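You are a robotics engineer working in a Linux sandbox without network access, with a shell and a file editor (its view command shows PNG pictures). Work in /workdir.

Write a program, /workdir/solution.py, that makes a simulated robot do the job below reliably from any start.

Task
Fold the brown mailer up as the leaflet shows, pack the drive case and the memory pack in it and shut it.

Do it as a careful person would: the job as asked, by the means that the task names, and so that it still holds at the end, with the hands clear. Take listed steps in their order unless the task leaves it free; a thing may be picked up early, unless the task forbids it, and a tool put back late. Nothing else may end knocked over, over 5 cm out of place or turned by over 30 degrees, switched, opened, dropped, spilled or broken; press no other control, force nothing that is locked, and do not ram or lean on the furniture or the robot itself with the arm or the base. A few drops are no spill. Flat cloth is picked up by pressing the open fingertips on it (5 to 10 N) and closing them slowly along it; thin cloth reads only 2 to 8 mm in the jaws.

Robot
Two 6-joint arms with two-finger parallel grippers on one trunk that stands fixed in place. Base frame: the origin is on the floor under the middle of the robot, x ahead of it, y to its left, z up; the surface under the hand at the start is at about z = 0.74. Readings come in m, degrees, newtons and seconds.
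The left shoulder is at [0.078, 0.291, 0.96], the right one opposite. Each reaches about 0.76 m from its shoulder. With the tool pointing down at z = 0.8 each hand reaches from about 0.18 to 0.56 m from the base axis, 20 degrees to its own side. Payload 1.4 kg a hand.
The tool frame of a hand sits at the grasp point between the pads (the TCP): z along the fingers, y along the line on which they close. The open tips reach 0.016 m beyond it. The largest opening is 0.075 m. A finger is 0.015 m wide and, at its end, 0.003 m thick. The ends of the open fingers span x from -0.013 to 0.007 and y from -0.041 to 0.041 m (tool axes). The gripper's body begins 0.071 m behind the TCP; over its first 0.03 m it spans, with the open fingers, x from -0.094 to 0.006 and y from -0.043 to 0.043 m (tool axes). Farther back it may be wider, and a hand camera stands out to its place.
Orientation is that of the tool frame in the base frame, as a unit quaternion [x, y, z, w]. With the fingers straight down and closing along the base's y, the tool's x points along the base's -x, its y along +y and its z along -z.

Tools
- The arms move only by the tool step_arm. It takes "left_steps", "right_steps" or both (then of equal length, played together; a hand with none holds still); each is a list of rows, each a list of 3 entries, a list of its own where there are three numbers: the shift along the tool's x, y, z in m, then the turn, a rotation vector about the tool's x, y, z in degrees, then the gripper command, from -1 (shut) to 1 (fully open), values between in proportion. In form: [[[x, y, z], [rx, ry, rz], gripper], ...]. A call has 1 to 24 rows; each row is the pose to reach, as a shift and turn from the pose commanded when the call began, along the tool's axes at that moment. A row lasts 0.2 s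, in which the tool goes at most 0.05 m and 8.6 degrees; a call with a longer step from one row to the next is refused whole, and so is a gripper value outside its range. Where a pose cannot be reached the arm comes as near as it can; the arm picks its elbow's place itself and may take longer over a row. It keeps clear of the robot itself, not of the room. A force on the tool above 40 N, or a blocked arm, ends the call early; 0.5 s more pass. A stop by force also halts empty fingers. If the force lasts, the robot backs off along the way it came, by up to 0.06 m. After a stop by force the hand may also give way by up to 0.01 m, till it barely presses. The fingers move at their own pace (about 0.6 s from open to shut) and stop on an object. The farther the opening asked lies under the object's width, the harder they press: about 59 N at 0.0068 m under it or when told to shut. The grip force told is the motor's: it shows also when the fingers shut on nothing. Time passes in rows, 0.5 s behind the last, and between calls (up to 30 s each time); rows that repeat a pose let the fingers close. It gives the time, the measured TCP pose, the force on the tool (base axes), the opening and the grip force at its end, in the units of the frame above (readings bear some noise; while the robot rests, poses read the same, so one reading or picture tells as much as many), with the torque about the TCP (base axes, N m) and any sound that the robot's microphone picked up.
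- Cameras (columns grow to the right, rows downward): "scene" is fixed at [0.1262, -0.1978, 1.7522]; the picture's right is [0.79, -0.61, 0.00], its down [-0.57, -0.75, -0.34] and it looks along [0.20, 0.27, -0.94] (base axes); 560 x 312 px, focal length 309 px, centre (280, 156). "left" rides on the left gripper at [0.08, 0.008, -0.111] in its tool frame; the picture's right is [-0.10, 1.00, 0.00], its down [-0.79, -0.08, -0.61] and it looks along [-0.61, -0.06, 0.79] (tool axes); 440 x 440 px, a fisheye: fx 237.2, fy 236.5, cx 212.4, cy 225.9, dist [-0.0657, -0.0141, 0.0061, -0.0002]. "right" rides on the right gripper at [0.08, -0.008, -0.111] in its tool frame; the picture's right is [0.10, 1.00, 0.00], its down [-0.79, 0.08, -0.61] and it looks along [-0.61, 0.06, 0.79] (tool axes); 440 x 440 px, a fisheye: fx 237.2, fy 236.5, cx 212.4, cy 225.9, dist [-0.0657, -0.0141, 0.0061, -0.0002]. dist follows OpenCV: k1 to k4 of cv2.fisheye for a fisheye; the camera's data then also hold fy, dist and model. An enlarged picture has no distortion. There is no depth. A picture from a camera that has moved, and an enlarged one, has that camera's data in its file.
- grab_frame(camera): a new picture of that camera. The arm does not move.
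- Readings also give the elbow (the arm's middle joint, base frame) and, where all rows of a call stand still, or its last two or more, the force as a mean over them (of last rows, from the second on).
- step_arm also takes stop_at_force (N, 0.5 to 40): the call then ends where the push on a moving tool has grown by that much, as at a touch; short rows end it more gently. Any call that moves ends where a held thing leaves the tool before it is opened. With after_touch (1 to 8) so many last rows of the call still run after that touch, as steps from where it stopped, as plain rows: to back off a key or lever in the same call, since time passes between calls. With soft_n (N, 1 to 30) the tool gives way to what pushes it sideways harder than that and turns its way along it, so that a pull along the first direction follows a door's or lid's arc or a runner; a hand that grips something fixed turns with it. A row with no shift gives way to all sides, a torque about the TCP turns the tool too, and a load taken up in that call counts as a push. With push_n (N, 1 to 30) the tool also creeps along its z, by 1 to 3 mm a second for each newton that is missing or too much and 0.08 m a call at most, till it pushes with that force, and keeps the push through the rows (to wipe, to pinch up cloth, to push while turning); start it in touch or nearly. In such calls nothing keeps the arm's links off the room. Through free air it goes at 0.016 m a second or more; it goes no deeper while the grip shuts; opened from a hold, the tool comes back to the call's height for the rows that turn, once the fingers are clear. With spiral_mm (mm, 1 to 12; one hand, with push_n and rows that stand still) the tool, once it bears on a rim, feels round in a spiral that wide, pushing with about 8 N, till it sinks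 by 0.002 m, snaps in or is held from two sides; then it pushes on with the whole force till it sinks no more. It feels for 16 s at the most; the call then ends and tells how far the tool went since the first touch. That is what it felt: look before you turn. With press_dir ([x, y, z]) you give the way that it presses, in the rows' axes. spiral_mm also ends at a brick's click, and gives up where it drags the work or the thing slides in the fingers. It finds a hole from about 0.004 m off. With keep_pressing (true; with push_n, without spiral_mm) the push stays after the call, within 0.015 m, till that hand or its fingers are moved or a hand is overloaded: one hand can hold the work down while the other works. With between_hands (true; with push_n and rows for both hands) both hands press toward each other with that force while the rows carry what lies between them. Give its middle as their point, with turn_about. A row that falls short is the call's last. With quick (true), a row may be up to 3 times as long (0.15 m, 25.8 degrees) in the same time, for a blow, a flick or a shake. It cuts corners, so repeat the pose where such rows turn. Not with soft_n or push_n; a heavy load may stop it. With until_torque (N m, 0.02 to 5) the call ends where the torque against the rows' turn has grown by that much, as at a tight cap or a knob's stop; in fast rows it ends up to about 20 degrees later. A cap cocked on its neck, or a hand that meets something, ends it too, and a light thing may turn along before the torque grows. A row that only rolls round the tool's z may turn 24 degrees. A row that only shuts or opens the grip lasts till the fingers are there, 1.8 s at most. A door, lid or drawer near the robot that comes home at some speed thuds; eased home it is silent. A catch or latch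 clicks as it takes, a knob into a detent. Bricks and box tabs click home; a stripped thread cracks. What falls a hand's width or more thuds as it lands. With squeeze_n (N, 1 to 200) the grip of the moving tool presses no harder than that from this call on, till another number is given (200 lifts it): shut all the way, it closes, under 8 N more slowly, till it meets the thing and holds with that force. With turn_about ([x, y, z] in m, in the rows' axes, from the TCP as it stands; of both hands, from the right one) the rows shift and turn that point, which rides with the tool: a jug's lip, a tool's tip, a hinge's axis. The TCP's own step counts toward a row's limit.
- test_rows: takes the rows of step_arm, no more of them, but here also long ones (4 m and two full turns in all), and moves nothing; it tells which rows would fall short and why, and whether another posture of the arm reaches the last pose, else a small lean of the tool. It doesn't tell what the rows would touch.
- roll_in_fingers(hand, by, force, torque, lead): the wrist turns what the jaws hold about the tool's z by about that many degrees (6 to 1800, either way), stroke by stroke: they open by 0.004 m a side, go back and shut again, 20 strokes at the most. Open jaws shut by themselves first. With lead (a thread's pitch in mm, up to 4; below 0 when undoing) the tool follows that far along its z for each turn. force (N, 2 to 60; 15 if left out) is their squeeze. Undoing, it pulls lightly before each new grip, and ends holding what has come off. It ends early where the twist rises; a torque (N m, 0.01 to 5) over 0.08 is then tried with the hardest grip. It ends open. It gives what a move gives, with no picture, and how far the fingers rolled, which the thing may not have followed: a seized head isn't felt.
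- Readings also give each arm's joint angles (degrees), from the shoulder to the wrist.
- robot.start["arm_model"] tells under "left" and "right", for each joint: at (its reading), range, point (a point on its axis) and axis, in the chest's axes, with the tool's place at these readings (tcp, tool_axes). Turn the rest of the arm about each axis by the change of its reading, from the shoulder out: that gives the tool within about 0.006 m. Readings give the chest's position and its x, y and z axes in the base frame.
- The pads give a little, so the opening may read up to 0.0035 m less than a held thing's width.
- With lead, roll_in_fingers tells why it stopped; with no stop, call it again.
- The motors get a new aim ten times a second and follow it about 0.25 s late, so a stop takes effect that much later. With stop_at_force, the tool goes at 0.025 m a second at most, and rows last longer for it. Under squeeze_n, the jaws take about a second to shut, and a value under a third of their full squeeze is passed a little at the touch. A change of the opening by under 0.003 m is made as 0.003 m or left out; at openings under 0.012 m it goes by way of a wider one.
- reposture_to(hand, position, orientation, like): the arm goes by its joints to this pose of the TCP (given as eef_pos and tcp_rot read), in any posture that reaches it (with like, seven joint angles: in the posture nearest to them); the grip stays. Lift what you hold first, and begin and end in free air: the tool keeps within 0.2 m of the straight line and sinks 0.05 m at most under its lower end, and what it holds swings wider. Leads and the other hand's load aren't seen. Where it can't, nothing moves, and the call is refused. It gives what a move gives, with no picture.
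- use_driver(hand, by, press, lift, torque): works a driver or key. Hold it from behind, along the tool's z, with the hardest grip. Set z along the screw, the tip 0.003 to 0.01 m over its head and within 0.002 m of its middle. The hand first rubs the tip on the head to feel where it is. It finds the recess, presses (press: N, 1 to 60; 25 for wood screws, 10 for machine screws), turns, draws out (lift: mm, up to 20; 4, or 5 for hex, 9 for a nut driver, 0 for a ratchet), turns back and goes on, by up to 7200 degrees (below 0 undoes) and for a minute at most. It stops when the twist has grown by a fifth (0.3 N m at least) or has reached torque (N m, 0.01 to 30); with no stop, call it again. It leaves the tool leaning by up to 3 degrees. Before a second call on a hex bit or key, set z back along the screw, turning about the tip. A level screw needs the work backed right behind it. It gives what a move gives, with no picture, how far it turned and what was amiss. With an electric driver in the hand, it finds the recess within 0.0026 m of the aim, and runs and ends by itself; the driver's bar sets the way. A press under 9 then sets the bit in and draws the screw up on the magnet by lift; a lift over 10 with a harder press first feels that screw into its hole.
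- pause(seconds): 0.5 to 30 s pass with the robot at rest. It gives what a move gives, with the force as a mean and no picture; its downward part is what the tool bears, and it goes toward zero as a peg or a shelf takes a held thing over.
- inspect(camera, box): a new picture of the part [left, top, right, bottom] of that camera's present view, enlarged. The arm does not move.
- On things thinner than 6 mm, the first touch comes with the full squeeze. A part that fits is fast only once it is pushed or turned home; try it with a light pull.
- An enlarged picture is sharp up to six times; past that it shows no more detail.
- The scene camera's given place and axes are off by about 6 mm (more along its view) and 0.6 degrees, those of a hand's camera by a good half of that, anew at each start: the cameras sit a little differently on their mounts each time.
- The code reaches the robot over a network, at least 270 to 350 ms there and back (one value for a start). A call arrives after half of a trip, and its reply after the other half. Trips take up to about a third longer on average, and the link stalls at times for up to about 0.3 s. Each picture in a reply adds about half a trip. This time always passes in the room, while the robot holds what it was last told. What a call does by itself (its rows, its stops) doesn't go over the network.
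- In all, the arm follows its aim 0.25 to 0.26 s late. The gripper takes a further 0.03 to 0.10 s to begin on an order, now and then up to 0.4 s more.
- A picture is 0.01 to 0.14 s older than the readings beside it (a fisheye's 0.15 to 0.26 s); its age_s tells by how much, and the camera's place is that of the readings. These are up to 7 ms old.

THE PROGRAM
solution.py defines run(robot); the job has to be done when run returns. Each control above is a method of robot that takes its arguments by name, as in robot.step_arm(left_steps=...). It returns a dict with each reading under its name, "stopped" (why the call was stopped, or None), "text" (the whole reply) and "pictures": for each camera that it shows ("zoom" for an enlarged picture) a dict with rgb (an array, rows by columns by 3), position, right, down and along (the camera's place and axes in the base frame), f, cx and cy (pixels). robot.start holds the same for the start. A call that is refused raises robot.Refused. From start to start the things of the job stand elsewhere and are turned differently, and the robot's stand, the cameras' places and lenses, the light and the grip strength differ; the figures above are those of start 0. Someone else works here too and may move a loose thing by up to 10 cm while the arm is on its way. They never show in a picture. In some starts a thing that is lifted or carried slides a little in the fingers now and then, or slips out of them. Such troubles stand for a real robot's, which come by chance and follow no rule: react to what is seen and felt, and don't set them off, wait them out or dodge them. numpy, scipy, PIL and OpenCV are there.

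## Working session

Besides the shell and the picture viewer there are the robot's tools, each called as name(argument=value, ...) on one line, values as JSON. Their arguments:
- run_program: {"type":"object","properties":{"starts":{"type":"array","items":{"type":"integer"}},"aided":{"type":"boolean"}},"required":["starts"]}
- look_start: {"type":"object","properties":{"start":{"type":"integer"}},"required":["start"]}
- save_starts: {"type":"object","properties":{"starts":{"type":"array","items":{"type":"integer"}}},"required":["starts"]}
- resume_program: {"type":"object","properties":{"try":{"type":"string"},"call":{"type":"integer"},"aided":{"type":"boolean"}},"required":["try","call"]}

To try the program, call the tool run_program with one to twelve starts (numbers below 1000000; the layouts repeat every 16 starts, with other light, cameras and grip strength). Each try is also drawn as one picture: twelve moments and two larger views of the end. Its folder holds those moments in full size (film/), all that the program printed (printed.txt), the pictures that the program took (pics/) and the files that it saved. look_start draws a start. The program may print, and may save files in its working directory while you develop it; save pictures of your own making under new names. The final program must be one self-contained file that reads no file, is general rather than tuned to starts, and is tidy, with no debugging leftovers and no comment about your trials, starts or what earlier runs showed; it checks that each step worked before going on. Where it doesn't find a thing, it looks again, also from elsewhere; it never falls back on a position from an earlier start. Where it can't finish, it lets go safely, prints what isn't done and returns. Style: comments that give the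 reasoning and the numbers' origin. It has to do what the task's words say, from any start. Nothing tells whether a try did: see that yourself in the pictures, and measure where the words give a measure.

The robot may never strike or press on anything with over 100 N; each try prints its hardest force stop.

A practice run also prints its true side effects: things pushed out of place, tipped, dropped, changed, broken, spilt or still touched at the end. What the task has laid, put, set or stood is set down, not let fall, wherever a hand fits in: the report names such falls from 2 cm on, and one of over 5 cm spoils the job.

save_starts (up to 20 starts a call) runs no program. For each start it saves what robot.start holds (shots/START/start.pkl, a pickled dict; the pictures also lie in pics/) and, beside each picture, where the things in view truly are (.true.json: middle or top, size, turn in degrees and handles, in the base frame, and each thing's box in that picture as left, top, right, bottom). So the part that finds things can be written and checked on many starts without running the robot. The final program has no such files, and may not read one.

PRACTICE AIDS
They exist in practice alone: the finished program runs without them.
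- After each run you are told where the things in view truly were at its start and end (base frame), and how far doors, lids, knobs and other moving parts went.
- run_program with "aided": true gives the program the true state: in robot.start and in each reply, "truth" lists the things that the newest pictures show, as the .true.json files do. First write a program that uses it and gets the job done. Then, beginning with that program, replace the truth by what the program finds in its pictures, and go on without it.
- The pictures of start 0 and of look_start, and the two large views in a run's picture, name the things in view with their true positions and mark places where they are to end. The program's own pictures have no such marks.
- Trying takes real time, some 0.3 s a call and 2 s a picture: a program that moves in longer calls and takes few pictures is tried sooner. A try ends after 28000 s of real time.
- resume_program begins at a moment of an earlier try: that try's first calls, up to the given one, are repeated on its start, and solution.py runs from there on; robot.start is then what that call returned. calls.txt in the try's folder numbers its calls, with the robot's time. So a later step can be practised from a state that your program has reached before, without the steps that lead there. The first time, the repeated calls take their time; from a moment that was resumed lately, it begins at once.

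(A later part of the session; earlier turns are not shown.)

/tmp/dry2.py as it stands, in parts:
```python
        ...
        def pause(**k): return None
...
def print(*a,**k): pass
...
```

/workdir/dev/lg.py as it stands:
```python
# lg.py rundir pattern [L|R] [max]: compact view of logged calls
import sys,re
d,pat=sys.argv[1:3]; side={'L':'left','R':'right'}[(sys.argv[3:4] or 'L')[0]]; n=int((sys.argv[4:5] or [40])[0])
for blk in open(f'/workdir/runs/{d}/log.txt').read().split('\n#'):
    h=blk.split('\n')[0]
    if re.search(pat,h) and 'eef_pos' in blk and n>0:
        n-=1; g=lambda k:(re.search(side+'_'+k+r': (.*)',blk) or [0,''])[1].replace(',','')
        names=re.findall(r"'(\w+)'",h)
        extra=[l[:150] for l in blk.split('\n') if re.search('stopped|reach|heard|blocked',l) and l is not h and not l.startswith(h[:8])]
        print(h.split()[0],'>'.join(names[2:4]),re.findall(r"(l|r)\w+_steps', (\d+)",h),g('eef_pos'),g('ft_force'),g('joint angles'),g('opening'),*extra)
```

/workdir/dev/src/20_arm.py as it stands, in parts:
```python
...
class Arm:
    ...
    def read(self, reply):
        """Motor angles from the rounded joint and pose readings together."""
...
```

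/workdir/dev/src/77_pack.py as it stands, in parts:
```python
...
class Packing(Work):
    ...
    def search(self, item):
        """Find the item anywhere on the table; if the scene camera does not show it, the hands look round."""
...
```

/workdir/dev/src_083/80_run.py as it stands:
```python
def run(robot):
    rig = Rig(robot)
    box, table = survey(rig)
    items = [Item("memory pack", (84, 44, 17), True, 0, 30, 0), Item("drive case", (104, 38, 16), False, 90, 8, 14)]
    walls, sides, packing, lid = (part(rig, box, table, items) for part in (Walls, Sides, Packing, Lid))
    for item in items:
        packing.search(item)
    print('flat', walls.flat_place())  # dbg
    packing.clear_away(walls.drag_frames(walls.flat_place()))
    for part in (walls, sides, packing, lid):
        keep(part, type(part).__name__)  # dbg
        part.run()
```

```bash
cd /workdir; python3 dev/lg.py 093_start110 "crease_(back|front)|get_under" R 12;  grep -A26 '^#104 ' runs/093_start110/log.txt | tail -14 | cut -c1-300; grep -c . runs/093_start110/log.txt; python3 dev/lg.py 093_start111 "crease_(back|front)" L 6; diff dev/src/50_rig.py dev/src_086/50_rig.py
```

```text
92 go>get_under_lid [('r', '16')] [0.4383 -0.2524 0.8453] [-0.2 0.8 1.3] [-18.4 42.4 0.0 142.2 -71.8 29.9 70.1] 0.0
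93 get_under_lid>crease [('l', '7')] [0.4383 -0.2523 0.8453] [0.5 0.8 1.3] [-18.4 42.4 0.0 142.2 -71.8 29.9 70.1] 0.0
94 get_under_lid>crease [('r', '8')] [0.4855 -0.1847 0.796] [-1.1 -0.7 1.2] [-5.0 58.3 0.0 130.0 -82.3 42.1 77.5] 0.0
95 get_under_lid>crease [('l', '8')] [0.4855 -0.1847 0.7961] [-1.1 -0.8 1.2] [-5.0 58.3 0.0 130.1 -82.4 42.1 77.5] 0.0
96 let_go>get_under_lid [('l', '8')] [0.4855 -0.1847 0.7961] [-1.2 -0.1 1.2] [-5.0 58.3 0.0 130.1 -82.4 42.1 77.5] 0.0
97 rise>get_under_lid [('l', '5')] [0.4855 -0.1847 0.7961] [-0.6 -0.4 1.5] [-5.0 58.3 0.0 130.1 -82.4 42.1 77.5] 0.0
101 come_down>hold_floor [('l', '24')] [0.4855 -0.1847 0.7958] [-0.2 -1.0 0.2] [-5.0 58.3 0.0 130.1 -82.2 42.2 77.5] 0.0
102 crease_front>crease [('r', '18')] [0.3077 -0.0615 1.0341] [0.5 -2.0 -2.3] [20.7 -22.2 0.0 146.7 -10.9 52.3 75.6] 0.0
104 crease_front>crease [('r', '12')] [0.49 -0.1946 0.7912] [-0.5 -0.1 3.0] [-6.8 58.0 0.0 127.7 -76.7 39.5 75.1] 0.0
105 crease_front>crease [('l', '15')] [0.49 -0.1945 0.7911] [-1.1 -0.3 1.2] [-6.8 58.0 0.0 127.7 -76.7 39.5 75.1] 0.0
109 come_down>hold_floor [('l', '13')] [0.49 -0.1945 0.7911] [0.0 0.4 1.0] [-6.8 58.0 0.0 127.7 -76.7 39.5 75.1] 0.0
110 crease_back>crease [('r', '12')] [0.4135 -0.1552 0.9029] [2.2 -3.3 -0.9] [-1.9 22.9 0.0 148.0 -58.7 38.2 71.1] 0.0
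right_ft_torque: [-0.03, 0.07, 0.02]
right_opening: 0.0
right_grip_force: 41.7
right_joint angles: [-6.8, 58.0, 0.0, 127.7, -76.7, 39.5, 75.1]
right_elbow: [0.302, -0.329, 1.1001]
right joints allow a turn about the tool's z of: [40.0, -140.0]
chest position: [-0.0001, -0.0001, 0.9599]
chest axes: [[1.0, 0.0, 0.0], [0.0, 1.0, 0.0], [0.0, 0.0, 1.0]]
stops so far: 1, the hardest at 40 N
#105 step_arm ['send', 'move', 'crease_front', 'crease', 'succeeds', 'do'] [('left_steps', 15)]
t: 206.3
left_eef_pos: [0.3539, 0.0711, 0.8721]
left_tcp_rot: [0.83, 0.442, -0.107, 0.323]
left_ft_force: [-1.2, -0.3, -1.6]
4029
113 come_down>hold_floor [('l', '24')] [0.3011 0.111 0.7521] [-1.7 0.9 24.5] [34.3 21.9 0.0 139.9 4.4 68.4 -84.0] 0.0
114 crease_front>crease [('r', '18')] [0.3014 0.1115 0.7526] [-1.7 3.1 26.5] [34.3 21.7 0.0 140.0 4.4 68.6 -84.0] 0.0
116 crease_front>crease [('r', '12')] [0.3076 0.105 0.7584] [0.0 -0.8 2.7] [34.3 21.0 0.0 139.7 3.5 68.0 -84.0] 0.0
117 crease_front>crease [('l', '15')] [0.3519 0.0693 0.8733] [1.3 0.0 -0.5] [33.9 5.0 0.0 131.0 15.0 65.6 -84.9] 0.0
121 come_down>hold_floor [('l', '13')] [0.3528 0.0091 0.784] [-0.7 -0.1 1.8] [41.6 34.3 0.0 106.9 27.4 67.7 -82.9] 0.0
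122 crease_back>crease [('r', '12')] [0.3517 0.0116 0.7837] [0.2 1.9 3.6] [41.7 34.3 0.0 106.9 28.0 68.2 -82.9] 0.0
52c52
<                 arm.sent = arm.ideal_angles(*part[-1][:2])[0]
---
>                 arm.sent = arm.ideal_angles(*part[-1][:2], -0.2)[0]
64c64
<                     arm.aim, arm.goal, arm.load, arm.adrift = arm.q.copy(), arm.true_pose(), NO_LOAD, True
---
>                     arm.aim, arm.goal, arm.load = arm.q.copy(), arm.true_pose(), NO_LOAD
115d114
<             arm.adrift |= off > 12
127,139d125
<     def find_command(self, arm):
<         """In free air: rows count from the commanded pose, which no reading gives.
< 
<         It lies midway between where the joints come to rest from one side and from the other.
<         """
<         centre, rests = arm.sent, []
<         for way in (-1, 1):
<             arm.way = way * np.array([1, 1, -1, 1, 1, 1])
<             self.send({arm: [(q, arm.grip) for q in (centre - k * DEG * arm.way for k in (2.5, 2.5, 1.5, 0.7, 0))]})
<             rests.append(arm.q)
<         print('adrift', arm.name, (np.mean(rests, 0) - arm.sent) / DEG, (rests[0] - rests[1]) / DEG / 2)  # dbg
<         arm.sent, arm.aim, arm.goal, arm.adrift = np.mean(rests, 0), arm.q.copy(), arm.true_pose(), False
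< 
145c131
<         view.arm, view.q = arm, arm.ideal_angles(view.camera @ inv(arm.mount), arm.q)[0]
---
>         view.arm, view.q = arm, arm.ideal_angles(view.camera @ inv(arm.mount), arm.q, -0.2)[0]
```

```bash
cd /workdir; python3 - <<'E'
import glob,re
for f in sorted(glob.glob('runs/0[89]*/log.txt')):
    last=None; prev=''
    for blk in open(f).read().split('\n#'):
        h=blk.split('\n')[0]; m=re.search('stops so far: (.*)',blk)
        if m and m[1]!=last: last=m[1]; print(f[5:17],m[1],'|',prev[:70],'|',h[:90])
        prev=h
E
grep -A8 '^#103 ' runs/093_start110/log.txt | head -3; for r in runs/085_* runs/093_*; do python3 dev/lg.py ${r#runs/} "crease_front" L 2 | cut -c1-110; done
```

```text
083_start8/l 1, the hardest at 69 N | 366 grab_frame ['look', 'search', 'pick', 'put', 'pack_drive', 'keep_t | 367 step_arm ['send', 'move', 'go', 'pick', 'put', 'pack_drive'] [('right_steps', 7)]
089_start103 1 | 293 step_arm ['send', 'settle', 'press_ridge', 'press_home', 'succeeds | 294 step_arm ['send', 'move', 'press_ridge', 'press_home', 'succeeds', 'do'] [('right_step
089_start113 1 | 270 grab_frame ['look', 'look', 'press_ridge', 'press_home', 'succeeds | 271 step_arm ['send', 'move', 'go', 'press_ridge', 'press_home', 'succeeds'] [('squeeze_n'
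089_start114 1, the hardest at 40 N | 315 step_arm ['send', 'move', 'go', 'press_ridge', 'press_home', 'succ | 316 step_arm ['send', 'move', 'back_off', 'back_off', 'succeeds', 'do'] [('squeeze_n', 200
089_start115 1 | 274 grab_frame ['look', 'look', 'press_ridge', 'press_home', 'succeeds | 275 step_arm ['send', 'move', 'go', 'press_ridge', 'press_home', 'succeeds'] [('squeeze_n'
093_start110 1, the hardest at 40 N | 103 pause ['dwell', 'crease_front', 'crease', 'succeeds', 'do', 'run'] | 104 step_arm ['send', 'move', 'crease_front', 'crease', 'succeeds', 'do'] [('right_steps',
093_start111 1, the hardest at 43 N | 115 pause ['dwell', 'crease_front', 'crease', 'succeeds', 'do', 'run'] | 116 step_arm ['send', 'move', 'crease_front', 'crease', 'succeeds', 'do'] [('right_steps',
#103 pause ['dwell', 'crease_front', 'crease', 'succeeds', 'do', 'run'] [('seconds', 4)]

#104 step_arm ['send', 'move', 'crease_front', 'crease', 'succeeds', 'do'] [('right_steps', 12)]
107 come_down>hold_floor [('l', '24')] [0.3158 0.0803 0.7598] [1.0 -0.4 19.5] [39.4 22.1 0.0 140.1 -8.5 75.2 -
108 crease_front>crease [('r', '18')] [0.3166 0.0811 0.7598] [0.5 -1.5 20.8] [39.3 22.1 0.0 140.1 -8.5 75.5 -5
94 come_down>hold_floor [('l', '24')] [0.3215 0.0838 0.7581] [0.8 0.2 22.1] [39.0 22.8 0.0 139.5 -8.2 76.3 -57
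95 crease_front>crease [('r', '18')] [0.3225 0.0853 0.7578] [-0.4 0.9 23.9] [38.8 22.8 0.0 139.5 -8.3 76.5 -57
96 come_down>hold_floor [('l', '24')] [0.3169 0.0803 0.7597] [0.0 0.6 24.5] [41.1 22.2 0.0 140.2 -8.4 78.4 -59
97 crease_front>crease [('r', '18')] [0.3176 0.081 0.7594] [-1.6 1.8 24.4] [41.1 22.2 0.0 140.2 -8.4 78.6 -59.
94 come_down>hold_floor [('l', '24')] [0.34 0.099 0.7499] [-2.4 1.7 24.8] [35.3 26.5 0.0 133.7 -0.6 75.9 -64.1
95 crease_front>crease [('r', '18')] [0.3406 0.0996 0.7502] [-2.1 0.9 24.4] [35.3 26.4 0.0 133.7 -0.5 76.3 -64
93 come_down>hold_floor [('l', '24')] [0.2929 0.1026 0.7547] [-2.0 1.9 24.5] [39.9 19.6 0.0 144.3 -4.8 75.7 -6
94 crease_front>crease [('r', '18')] [0.2937 0.1031 0.755] [-1.1 0.6 22.7] [39.8 19.5 0.0 144.3 -4.9 75.9 -66.
98 come_down>hold_floor [('l', '24')] [0.3154 0.087 0.7542] [-2.1 1.0 23.3] [39.4 23.4 0.0 138.3 -4.8 76.8 -56
99 crease_front>crease [('r', '18')] [0.3159 0.0872 0.7542] [-1.1 1.1 24.0] [39.5 23.4 0.0 138.3 -4.9 77.0 -56
108 come_down>hold_floor [('l', '24')] [0.3402 0.0799 0.7579] [-0.8 -1.4 19.5] [37.4 25.2 0.0 135.0 -5.2 75.2 
109 crease_front>crease [('r', '18')] [0.3407 0.0802 0.7579] [-0.4 -0.4 19.6] [37.4 25.2 0.0 135.0 -5.2 75.5 -
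94 come_down>hold_floor [('l', '24')] [0.2919 0.1046 0.7522] [-1.4 1.4 24.0] [39.2 20.3 0.0 143.6 -2.8 74.3 -7
95 crease_front>crease [('r', '18')] [0.2924 0.1051 0.7522] [-1.6 1.4 25.3] [39.1 20.3 0.0 143.6 -2.9 74.4 -70
135 come_down>hold_floor [('l', '24')] [0.3101 0.0718 0.7642] [0.3 -0.5 20.9] [42.5 20.9 0.0 141.5 -11.2 78.7 
136 crease_front>crease [('r', '18')] [0.3099 0.0721 0.7641] [0.5 -0.2 20.4] [42.6 20.9 0.0 141.5 -11.2 78.9 -
113 come_down>hold_floor [('l', '24')] [0.3023 0.1 0.7534] [-1.1 2.1 26.0] [37.2 21.5 0.0 141.4 -2.1 71.6 -71.
114 crease_front>crease [('r', '18')] [0.303 0.1003 0.7539] [-0.7 2.8 25.1] [37.2 21.4 0.0 141.4 -2.2 71.8 -71
119 come_down>hold_floor [('l', '24')] [0.3313 0.0822 0.7582] [0.4 -0.8 18.5] [38.6 24.1 0.0 136.9 -6.2 77.0 -
120 crease_front>crease [('r', '18')] [0.3317 0.0822 0.7581] [0.5 -0.6 19.6] [38.8 24.1 0.0 136.9 -6.3 77.3 -5
101 come_down>hold_floor [('l', '24')] [0.3018 0.1073 0.7515] [-1.6 1.4 24.1] [33.2 22.6 0.0 139.6 3.9 65.6 -8
102 crease_front>crease [('r', '18')] [0.302 0.1077 0.752] [-3.8 3.4 28.0] [33.2 22.5 0.0 139.6 4.1 65.8 -84.3
113 come_down>hold_floor [('l', '24')] [0.3011 0.111 0.7521] [-1.7 0.9 24.5] [34.3 21.9 0.0 139.9 4.4 68.4 -84
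114 crease_front>crease [('r', '18')] [0.3014 0.1115 0.7526] [-1.7 3.1 26.5] [34.3 21.7 0.0 140.0 4.4 68.6 -84
141 come_down>hold_floor [('l', '24')] [0.3076 0.0719 0.7639] [-0.2 -1.4 22.1] [42.8 20.8 0.0 141.8 -11.2 78.8
142 crease_front>crease [('r', '18')] [0.3078 0.0724 0.7636] [0.3 -0.1 22.4] [42.8 20.8 0.0 141.8 -11.2 79.0 -
94 come_down>hold_floor [('l', '24')] [0.3203 0.0765 0.7582] [-0.9 -1.2 20.9] [39.9 23.3 0.0 138.6 -8.2 76.3 -
95 crease_front>crease [('r', '18')] [0.3215 0.077 0.7582] [-0.6 -0.1 21.6] [39.9 23.3 0.0 138.6 -8.4 76.6 -55
```

```bash
cd /workdir; cp solution.py /tmp/keep.py; cat > solution.py <<'E'
def run(robot):
    f=open('out.txt','w')
    for s in (4,1,1):
        r=robot.pause(seconds=s)
        print(r['stopped'],r['left_ft_force'],r['right_ft_force'],r['left_eef_pos'],file=f)
        if s==4: print(r['text'],file=f)
    for c in ('scene','left','right'): robot.grab_frame(camera=c)
E
```

```text
(no output)
```

resume_program(try="093_start110", call=102)

```text
start 110: the program ran to its end; ended at 204 s after 6 calls; force stops 1, the hardest at 40 N; side effects: mailer front is still touched; mailer flap is still touched; picture: runs/094_start110/film.png
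truly, at the start (base frame, m): brown mailer middle [0.34, -0.059, 0.741], turned -136.0 degrees; drive case middle [0.331, 0.363, 0.748], turned 44.0 degrees; brown mailer inside top [0.343, -0.061, 0.743], turned -136.0 degrees; memory pack middle [0.355, -0.35, 0.748], turned 66.0 degrees; brown mailer right back ear middle [0.316, -0.197, 0.741], turned to 0.0 degrees (shut 90.0, open 0.0); brown mailer left front ear middle [0.365, 0.08, 0.741], turned to -0.0 degrees (shut 90.0, open 0.0); brown mailer right lid wing middle [0.381, -0.252, 0.741], turned to 0.0 degrees (shut 90.0, open 0.0); brown mailer back wall middle [0.399, -0.12, 0.741], turned to -0.0 degrees (shut 90.0, open 0.0); brown mailer right outer wall middle [0.251, -0.145, 0.741], turned to -0.0 degrees (shut 90.0, open 0.0); brown mailer front wall middle [0.282, 0.002, 0.741], turned to 0.0 degrees (shut 90.0, open 0.0); brown mailer lid middle [0.456, -0.179, 0.741], turned to -0.0 degrees (shut 90.0, open 0.0); brown mailer right wall top middle [0.227, -0.168, 0.741], turned to 0.0 degrees (shut 90.0, open 0.0); brown mailer right inner wall middle [0.203, -0.191, 0.741], turned to 0.0 degrees (shut 90.0, open 0.0); brown mailer left outer wall middle [0.43, 0.027, 0.741], turned to -0.0 degrees (shut 90.0, open 0.0); brown mailer left wall top middle [0.454, 0.051, 0.741], turned to 0.0 degrees (shut 90.0, open 0.0); brown mailer left inner wall middle [0.478, 0.074, 0.741], turned to 0.0 degrees (shut 90.0, open 0.0)
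truly, at the end (base frame, m): brown mailer middle [0.306, 0.019, 0.794], turned -124.0 degrees; drive case middle [0.331, 0.363, 0.748], turned 44.0 degrees; brown mailer inside top [0.306, 0.019, 0.799], turned -124.0 degrees; memory pack middle [0.345, -0.379, 0.748], turned 10.0 degrees; brown mailer left front ear middle [0.33, 0.141, 0.743], turned to 1.2 degrees (shut 90.0, open 0.0); brown mailer tuck flap middle [0.343, -0.006, 1.035], turned to 1.1 degrees (shut 90.0, open 0.0); brown mailer front wall middle [0.264, 0.048, 0.743], turned to 65.3 degrees (shut 90.0, open 0.0); brown mailer left outer wall middle [0.376, 0.121, 0.795], turned to 0.7 degrees (shut 90.0, open 0.0); brown mailer right lid wing middle [0.278, -0.088, 0.957], turned to 0.0 degrees (shut 90.0, open 0.0); brown mailer lid middle [0.337, -0.002, 0.956], turned to 6.0 degrees (shut 90.0, open 0.0); brown mailer left wall top middle [0.394, 0.15, 0.795], turned to 4.3 degrees (shut 90.0, open 0.0); brown mailer left inner wall middle [0.407, 0.18, 0.798], turned to 9.4 degrees (shut 90.0, open 0.0); brown mailer left back ear middle [0.392, 0.098, 0.873], turned to 0.0 degrees (shut 90.0, open 0.0); brown mailer back wall middle [0.328, 0.004, 0.874], turned to 10.4 degrees (shut 90.0, open 0.0); brown mailer right back ear middle [0.263, -0.09, 0.873], turned to 0.0 degrees (shut 90.0, open 0.0); brown mailer left lid wing middle [0.396, 0.084, 0.957], turned to 0.0 degrees (shut 90.0, open 0.0)
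truly, parts that move: brown mailer right back ear turns from 90 (shut) to 0 (open) degrees: 0 at the start, 0 to 0 on the way, 0 at the end; brown mailer left front ear turns from 90 (shut) to 0 (open) degrees: -0 at the start, -2.3 to 1.2 on the way, 1.2 at the end; brown mailer right lid wing turns from 90 (shut) to 0 (open) degrees: 0 at the start, 0 to 0 on the way, 0 at the end; brown mailer back wall turns from 90 (shut) to 0 (open) degrees: -0 at the start, -0.1 to 15.5 on the way, 10.4 at the end; brown mailer right outer wall turns from 90 (shut) to 0 (open) degrees: -0 at the start, -0 to -0 on the way, -0 at the end; brown mailer front wall turns from 90 (shut) to 0 (open) degrees: 0 at the start, 0 to 65.4 on the way, 65.3 at the end; brown mailer lid turns from 90 (shut) to 0 (open) degrees: -0 at the start, -0 to 10.7 on the way, 6 at the end; brown mailer right wall top turns from 90 (shut) to 0 (open) degrees: 0 at the start, 0 to 0 on the way, 0 at the end
```

```bash
cd /workdir; cat runs/094_start110/out.txt; ls runs/094_start110/pics
```

```text
stopped (left hand): the force on the tool passed its limit at 40 N (the readings are from after the stop); the commanded pose is now the measured one [0.3, 0.3, 3.7] [1.4, -1.2, 0.1] [0.3084, 0.0998, 0.758]
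t: 199.2
left_eef_pos: [0.3084, 0.0998, 0.758]
left_tcp_rot: [0.842, 0.474, -0.136, 0.219]
left_ft_force: [0.3, 0.3, 3.7]
left_mean force: [-2.93, 1.58, 26.34]
left_ft_torque: [-0.01, -0.06, 0.02]
left_opening: 0.0
left_grip_force: 0.0
left_joint angles: [33.2, 21.7, 0.0, 139.5, 2.4, 64.6, -84.4]
left_elbow: [0.1582, 0.2359, 1.2049]
right_eef_pos: [0.3089, -0.0623, 1.0332]
right_tcp_rot: [0.209, 0.784, 0.566, 0.146]
right_ft_force: [1.4, -1.2, 0.1]
right_mean force: [1.39, -0.88, -1.47]
right_ft_torque: [0.04, 0.03, 0.02]
right_opening: 0.0
right_grip_force: 41.6
right_joint angles: [20.6, -22.2, 0.0, 146.7, -10.9, 52.5, 75.5]
right_elbow: [-0.015, -0.3279, 1.2041]
chest position: [-0.0001, -0.0001, 0.9599]
chest axes: [[1.0, 0.0, 0.0], [0.0, 1.0, 0.0], [0.0, 0.0, 1.0]]
stops so far: 1, the hardest at 40 N
stopped (left hand): the force on the tool passed its limit at 40 N (the readings are from after the stop); the commanded pose is now the measured one
None [-1.3, 0.0, 2.7] [1.0, -0.2, 0.2] [0.3086, 0.0999, 0.7581]
None [-0.8, 0.0, 3.3] [0.7, -0.6, 0.5] [0.3086, 0.0999, 0.7581]
132_scene.json
132_scene.png
133_left.json
133_left.png
134_right.json
134_right.png
```

```bash
cd /workdir && wc -l dev/src/*.py && cat dev/src/50_rig.py
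```

```text
   136 dev/src/10_geom.py
   175 dev/src/20_arm.py
   104 dev/src/30_view.py
   199 dev/src/40_mailer.py
   140 dev/src/44_survey.py
   120 dev/src/46_fit.py
   169 dev/src/50_rig.py
   118 dev/src/55_free.py
   117 dev/src/60_calib.py
   142 dev/src/70_work.py
   267 dev/src/72_walls.py
   233 dev/src/74_sides.py
   233 dev/src/77_pack.py
   263 dev/src/78_lid.py
    53 dev/src/80_run.py
  2469 total
# ------------------------------------------------------------------ moving

DOWN = np.diag([-1.0, 1.0, -1.0])       # fingers straight down, camera toward the robot
NO_LOAD = np.zeros(3)
OPEN, SHUT = 1.0, -1.0


def grip_for(opening):
    return opening / 37.5 - 1


def hand(tip, heading, lean=0.0, toward=0.0):
    """Tool pose with the fingertips at `tip`.

    The camera looks toward `heading` (degrees about z); the fingers point down, and by `lean`
    degrees toward the direction `toward`.
    """
    R = rot(rot(Z, toward) @ -Y, lean) @ rot(Z, heading) @ DOWN
    return pose(np.asarray(tip, float) - TIP * R[:, 2], R)


def stroke(A, B, speed, turn=6.0):
    """Poses on the straight way from A to B, `speed` mm or `turn` degrees from row to row."""
    mm, deg = apart(A, B)
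    n = max(1, int(np.ceil(max(mm / speed, deg / turn))))
    return [blend(A, B, (i + 1) / n) for i in range(n)]


class Rig:
    """Both arms, moved by true poses, and the cameras."""

    def __init__(self, robot):
        self.robot = robot
        self.left, self.right = self.arms = [Arm(n, robot.start) for n in ("left", "right")]
        self.clicks = 0
        self.carrying = None        # side, item and the hand's pose where it took that item
        self.scene = View(robot.start["pictures"]["scene"])
        self.scene_fix = None       # sets that camera's stated pose right, once it has seen the blank
        self.take(robot.start)

    def send(self, commands, **options):
        """Play motor commands, {arm: [(angles, grip), ...]}; the shorter list waits at its end."""
        todo, length = dict(commands), max(map(len, commands.values()))
        done = 0
        while done < length:
            rows, origins, counts = self.rows(todo, done, length)
            self.take(self.robot.step_arm(**options, **{
                arm.name + "_steps": [[(D[:3, 3] / 1000).tolist(), (rotvec(D[:3, :3]) / DEG).tolist(), grip]
                                      for D, grip in ((inv(origins[arm]) @ T, g) for T, _, g in part)]
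                for arm, part in rows.items()}))
            for arm, part in rows.items():
                arm.sent = arm.ideal_angles(*part[-1][:2])[0]
            why = self.reply["stopped"] or ""
            if not why and "out of reach" not in self.reply["text"]:
                done = counts[-1]
                continue
            why = why or re.search(".*out of reach.*", self.reply["text"])[0]
            print("stopped:", why)  # dbg
            for arm in self.arms:       # a stop makes the measured poses the commanded ones
                todo.setdefault(arm, [(arm.sent, arm.grip)])
                arm.sent = arm.q.copy()
            if "left the tool" not in why or self.carrying:
                for arm in self.arms:
                    arm.aim, arm.goal, arm.load, arm.adrift = arm.q.copy(), arm.true_pose(), NO_LOAD, True
                raise Failed(why)
            # Card that only brushed both open fingers counts as a held thing: just go on.
            done = ([done] + counts)[int(re.search(r"row (\d+)", why)[1]) - 1]

    @staticmethod
    def rows(commands, first, length):
        """Up to 24 rows within the limits of 50 mm and 8.6 degrees, from command `first` on.

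        Also returns the poses they begin from and, for each row, how many commands it completes.
        """
        origins = {arm: arm.chain(arm.sent)[0] for arm in commands}
        rows, counts, last = {arm: [] for arm in commands}, [], dict(origins)
        for i in range(first, min(length, first + 24)):
            now = {arm: c[min(i, len(c) - 1)] for arm, c in commands.items()}
            ends = {arm: arm.chain(q)[0] for arm, (q, _) in now.items()}
            n = max(len(stroke(last[arm], ends[arm], 48, 8.3)) for arm in now)
            for arm, (q, grip) in now.items():
                rows[arm] += [(blend(last[arm], ends[arm], (k + 1) / n), q, float(grip)) for k in range(n)]
            counts, last = counts + [i] * (n - 1) + [i + 1], ends
        return {arm: part[:24] for arm, part in rows.items()}, origins, counts[:24]

    def take(self, reply):
        self.reply = reply
        heard = re.search(r"heard: .*", reply["text"])
        if heard:
            print(heard[0])  # dbg
            self.clicks += heard[0].count("click")
        for arm in self.arms:
            arm.read(reply)

    def move(self, paths, **options):
        """Take each arm through its waypoints: poses, or (pose, load) or (pose, load, grip)."""
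        commands, before = {}, {arm: dict(vars(arm)) for arm in paths}
        for arm, path in paths.items():
            commands[arm] = []
            for point in path:
                T, load, arm.grip = (*point, arm.grip)[:3] if isinstance(point, tuple) \
                    else (point, NO_LOAD, arm.grip)
                q, miss = arm.command_for(T, load)
                if miss > 5:
                    for other, state in before.items():
                        vars(other).update(state)
                    raise Failed(f"the {arm.name} hand does not reach {T[:3, 3].round()}")
                commands[arm].append((np.clip(q, arm.low, arm.high), arm.grip))
        return self.send(commands, **options)

    def settle(self, arm):
        """In free air: nudge the joints that stuck short of their aim."""
        for _ in range(3):
            off = np.linalg.norm(arm.tip_error())
            arm.adrift |= off > 12
            require(off < 12, f"something is in the {arm.name} hand's way")     # friction explains 7 mm
            if off < 0.8:
                return
            short = arm.aim - arm.q
            way = np.where(np.abs(short) > 0.05 * DEG, np.sign(short), 0)
            q = np.where(way == 0, arm.sent, np.where(
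                way == arm.way, arm.sent + short, arm.aim + 0.8 * arm.FRICTION * way))
            arm.way = np.where(way == 0, arm.way, way)
            arm.aim = arm.angles_for(arm.goal, arm.aim)[0]
            self.send({arm: [(q, arm.grip)]})

    def find_command(self, arm):
        """In free air: rows count from the commanded pose, which no reading gives.

        It lies midway between where the joints come to rest from one side and from the other.
        """
        centre, rests = arm.sent, []
        for way in (-1, 1):
            arm.way = way * np.array([1, 1, -1, 1, 1, 1])
            self.send({arm: [(q, arm.grip) for q in (centre - k * DEG * arm.way for k in (2.5, 2.5, 1.5, 0.7, 0))]})
            rests.append(arm.q)
        print('adrift', arm.name, (np.mean(rests, 0) - arm.sent) / DEG, (rests[0] - rests[1]) / DEG / 2)  # dbg
        arm.sent, arm.aim, arm.goal, arm.adrift = np.mean(rests, 0), arm.q.copy(), arm.true_pose(), False

    def look(self, arm):
        """A picture from a hand's camera, with the calibrated pose of that camera."""
        reply = self.robot.grab_frame(camera=arm.name)
        saw(reply)  # dbg
        view = View(reply["pictures"][arm.name])
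        view.arm, view.q = arm, arm.ideal_angles(view.camera @ inv(arm.mount), arm.q)[0]
        view.way = np.tanh((arm.sent - view.q) / 0.002)
        T = arm.loaded_pose() if arm.load.any() else arm.true_pose(view.q, view.way)
        view.camera = T @ arm.camera_seat()
        for each in self.arms:
            hide_arm(view, each, T if each is arm else each.true_pose())
        return view

    def overview(self, P=None):
        """A picture from the scene camera, enlarged to what surrounds the points P."""
        if P is None:
            reply = self.robot.grab_frame(camera="scene")
        else:
            uv, size = self.scene.project(P), self.scene.light.shape[::-1]
            low, high = np.clip(uv.min(0) - 22, 0, np.subtract(size, 60)), np.clip(uv.max(0) + 22, 60, size)
            reply = self.robot.inspect(camera="scene", box=[int(c) for c in (*low, *high)])
        saw(reply)  # dbg
        view = View(reply["pictures"]["scene" if P is None else "zoom"])
        if self.scene_fix is not None:
            view.camera = self.scene_fix @ view.camera
        for arm in self.arms:
            hide_arm(view, arm, arm.true_pose())
        return view
```

```bash
cd /workdir && cat dev/src/70_work.py dev/src/80_run.py
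```

```text
# ------------------------------------------------------------------ what all steps share

BENCH = (420, 0, 0)     # where the mailer is worked on once its walls stand: in both arms' reach


class Work:
    """The robot at the mailer. Figures are for the left side (1) and mirrored for the right (-1)."""

    def __init__(self, rig):
        self.rig, self.arm = rig, {1: rig.left, -1: rig.right}
        self.box = self.table = None
        self.items = [Item("memory pack", (84, 44, 17), white=True, squeeze=16, turn=0, lean=30, roll=0),
                      Item("drive case", (104, 38, 16), white=False, squeeze=20, turn=90, lean=8, roll=14)]
        self.holder = self.in_hand = None       # the arm that holds the mailer, and the mailer in its frame
        self.again = 0                          # how often the present step has failed

    def way(self, side, v):
        """A direction given in the mailer's frame, in the base frame."""
        return self.box.frame[:3, :3] @ np.multiply(v, (1, side, 1))

    def things(self, but=None):
        """Points on all that the hands must keep off."""
        return np.concatenate([self.box.points(), self.table.points] + [
            item.points() for item in self.items if item.place is not None and item is not but])

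    def reach(self, side, T, grip=None):
        """The way to T through free air."""
        arm = self.arm[side]
        arm.grip = arm.grip if grip is None else grip
        return free_way(self.rig, arm, T, self.things())

    def go(self, side, T, grip=None):
        """Take an empty hand to T; that also lifts any limit on its squeeze."""
        self.rig.move({self.arm[side]: self.reach(side, T, grip) + [T]}, squeeze_n=200)

    def stand_by(self, side):
        """Go beside the mailer, out of the other hand's way and with the camera on the work."""
        self.go(side, Mailer(BENCH).hand(side, (0, 230, 110), -60, 20, -90))
        if self.arm[side].adrift:
            self.rig.find_command(self.arm[side])

    def rise(self, side, by):
        arm = self.arm[side]
        self.rig.move({arm: [(arm.goal, arm.load / 2), arm.goal] + stroke(arm.goal, shifted(arm.goal, by * Z), 20)})

    def back_off(self):
        """Let go of everything and stand by. A hand that is held up tries the next way out."""
        self.rig.carrying = self.holder = None
        for side, arm in self.arm.items():
            T, grip = arm.goal, grip_for(min(arm.opening + 16, 75))
            with suppress(Failed):
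                self.rig.move({arm: [(T, arm.load / 2), T] + [(T, NO_LOAD, grip)] * 3}, squeeze_n=200)
            for out in (-50 * T[:3, 2], 50 * Z):
                with suppress(Failed):
                    self.rig.move({arm: stroke(arm.goal, shifted(arm.goal, out), 12)})
                    break
        for side in self.arm:
            with suppress(Failed):
                self.stand_by(side)

    def come_down(self, side, T, force, grip):
        """Bring the fingertips down to T from above and press there."""
        over = shifted(T, 30 * Z)
        self.rig.move({self.arm[side]: self.reach(side, over, grip) + [over] + stroke(over, T, 7)
                       + [(T, -f * Z) for f in steps(0, force, 6)]})

    def hold_floor(self, side, spot, heading, lean, toward, force):
        self.come_down(side, self.box.hand(side, (*spot, THICK), heading, lean, toward), force, SHUT)

    def press(self, side, force):
        arm = self.arm[side]
        self.rig.move({arm: [(arm.goal, (arm.load[2] - force) / 2 * Z), (arm.goal, -force * Z)]})

    def dwell(self, seconds):
        """Hold still: a crease takes its set, 0.6 of the angle held, within a few seconds."""
        self.rig.take(self.rig.robot.pause(seconds=seconds))

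    def look(self, expected=None):
        """Measure where the mailer is, and the folds named in `expected`, which gives their likely angles."""
        rig, box = self.rig, self.box
        self.track()
        box.fold.update(expected or {})
        views = [] if rig.scene_fix is None else [rig.overview(box.points())]
        fit_mailer(box, views + [rig.look(arm) for arm in rig.arms], list(expected or {}), self.table)
        if self.holder:
            self.in_hand = inv(self.holder.loaded_pose()) @ box.frame

    def review(self, *names):
        """Measure folds that should be as they last were."""
        self.look({name: self.box.fold[name] for name in names})

    def pinched(self, side, what):
        """Check that the shut hand has one thickness of card in it."""
        require(0.8 < self.arm[side].opening < 5, f"the fingers missed {what}")

    def hold(self, side):
        """From now on the mailer goes with this hand, which is shut on it."""
        arm = self.arm[side]
        arm.goal = arm.loaded_pose()
        self.holder, self.in_hand = arm, inv(arm.goal) @ self.box.frame

    def track(self):
        """Take the mailer's place from the hand that holds it."""
        if self.holder:
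            T = self.holder.loaded_pose()
            yaw, grip = place_of(T @ self.in_hand)[2], inv(self.in_hand)[:3, 3]
            self.box.place = np.r_[(T[:3, 3] - rot(Z, yaw) @ grip)[:2], yaw]

    def carry(self, place):
        """Slide the held mailer to `place`."""
        self.rig.move({self.holder: [F @ inv(self.in_hand)
                                     for F in stroke(self.box.frame, on_table(*place), 10, 3)]})
        self.track()

    def let_go(self, side, by):
        """Take the load off, or the hand would jump; then open and draw back along the fingers."""
        arm = self.arm[side]
        self.rig.move({arm: [(arm.goal, arm.load / 2), arm.goal] + [(arm.goal, NO_LOAD, grip_for(24))] * 3
                       + stroke(arm.goal, arm.goal @ pose(-by * Z), 15)})
        if self.holder is arm:
            self.holder = None

    def tipped(self, corner, sideways, forward):
        """The motion that tips the lying mailer up about a corner: left side and lid go up."""
        M, R = self.box.frame, rot(-Y, forward) @ rot(X, sideways)
        return M @ pose(corner - R @ corner, R) @ inv(M)

    def against(self, T, force):
        """The holding hand's waypoint that takes up a force of the other hand's tips at T."""
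        arm, level = self.holder, force * (1, 1, 0)
        lever = (apply(T, TIP * Z) - apply(arm.goal, TIP * Z)) / 1000
        return arm.goal, np.r_[arm.load[2] * Z - 0.7 * level, -0.7 * cross(lever, level) * Z]

    def push(self, arm, path):
        """Move through (pose, force, grip) waypoints while the holding hand braces."""
        paths = {arm: path}
        if self.holder:
            paths[self.holder] = [self.against(T, force) for T, force, _ in path]
        self.rig.move(paths)
        self.track()


# ------------------------------------------------------------------ the job

class Job(Walls, Packing, Lid):
    def make_room(self):
        self.clear_away(self.drag_frames(self.flat_place()))

    def agenda(self):
        """What is to be done, in the leaflet's order: (words, method, arguments)."""
        return [("making room round the mailer", self.make_room),
                ("creasing the front and back wall", self.crease),
                ("standing the front wall up", self.stand_front),
                ("standing the back wall up", self.stand_back),
                ("folding the left ears in", self.fold_ears, 1),
                ("closing the left side", self.close_side, 1),
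                ("folding the right ears in", self.fold_ears, -1),
                ("closing the right side", self.close_side, -1),
                ("pressing the sides home", self.press_home),
                ("packing the memory pack", self.pack_memory),
                ("packing the drive case", self.pack_drive),
                ("folding the flap", self.fold_flap),
                ("folding the left wing", self.fold_wing, 1),
                ("folding the right wing", self.fold_wing, -1),
                ("shutting the lid", self.shut)]

    def succeeds(self, words, step, *arguments):
        """Run a step. After a failure the hands let go, and it begins anew with a look at how things are."""
        keep(self, step.__name__ + ''.join('LR'[a < 0] for a in arguments))  # dbg
        for self.again in range(4):
            try:
                step(*arguments)
                return True
            except (Failed, self.rig.robot.Refused) as why:
                print(f"Trouble in {words}: {why}.")
                trouble()  # dbg
                self.back_off()
        return False

    def do(self, agenda):
        for i, step in enumerate(agenda):
            if not self.succeeds(*step):
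                print("Not done: " + ", ".join(words for words, *_ in agenda[i:]) + ".")
                return
        print("The mailer is folded, packed and shut.")


def run(robot):
    job = Job(Rig(robot))
    try:
        job.box, job.table = survey(job.rig)
    except Failed as why:
        print(f"Nothing is done: {why}.")
        return
    job.do(job.agenda())
```

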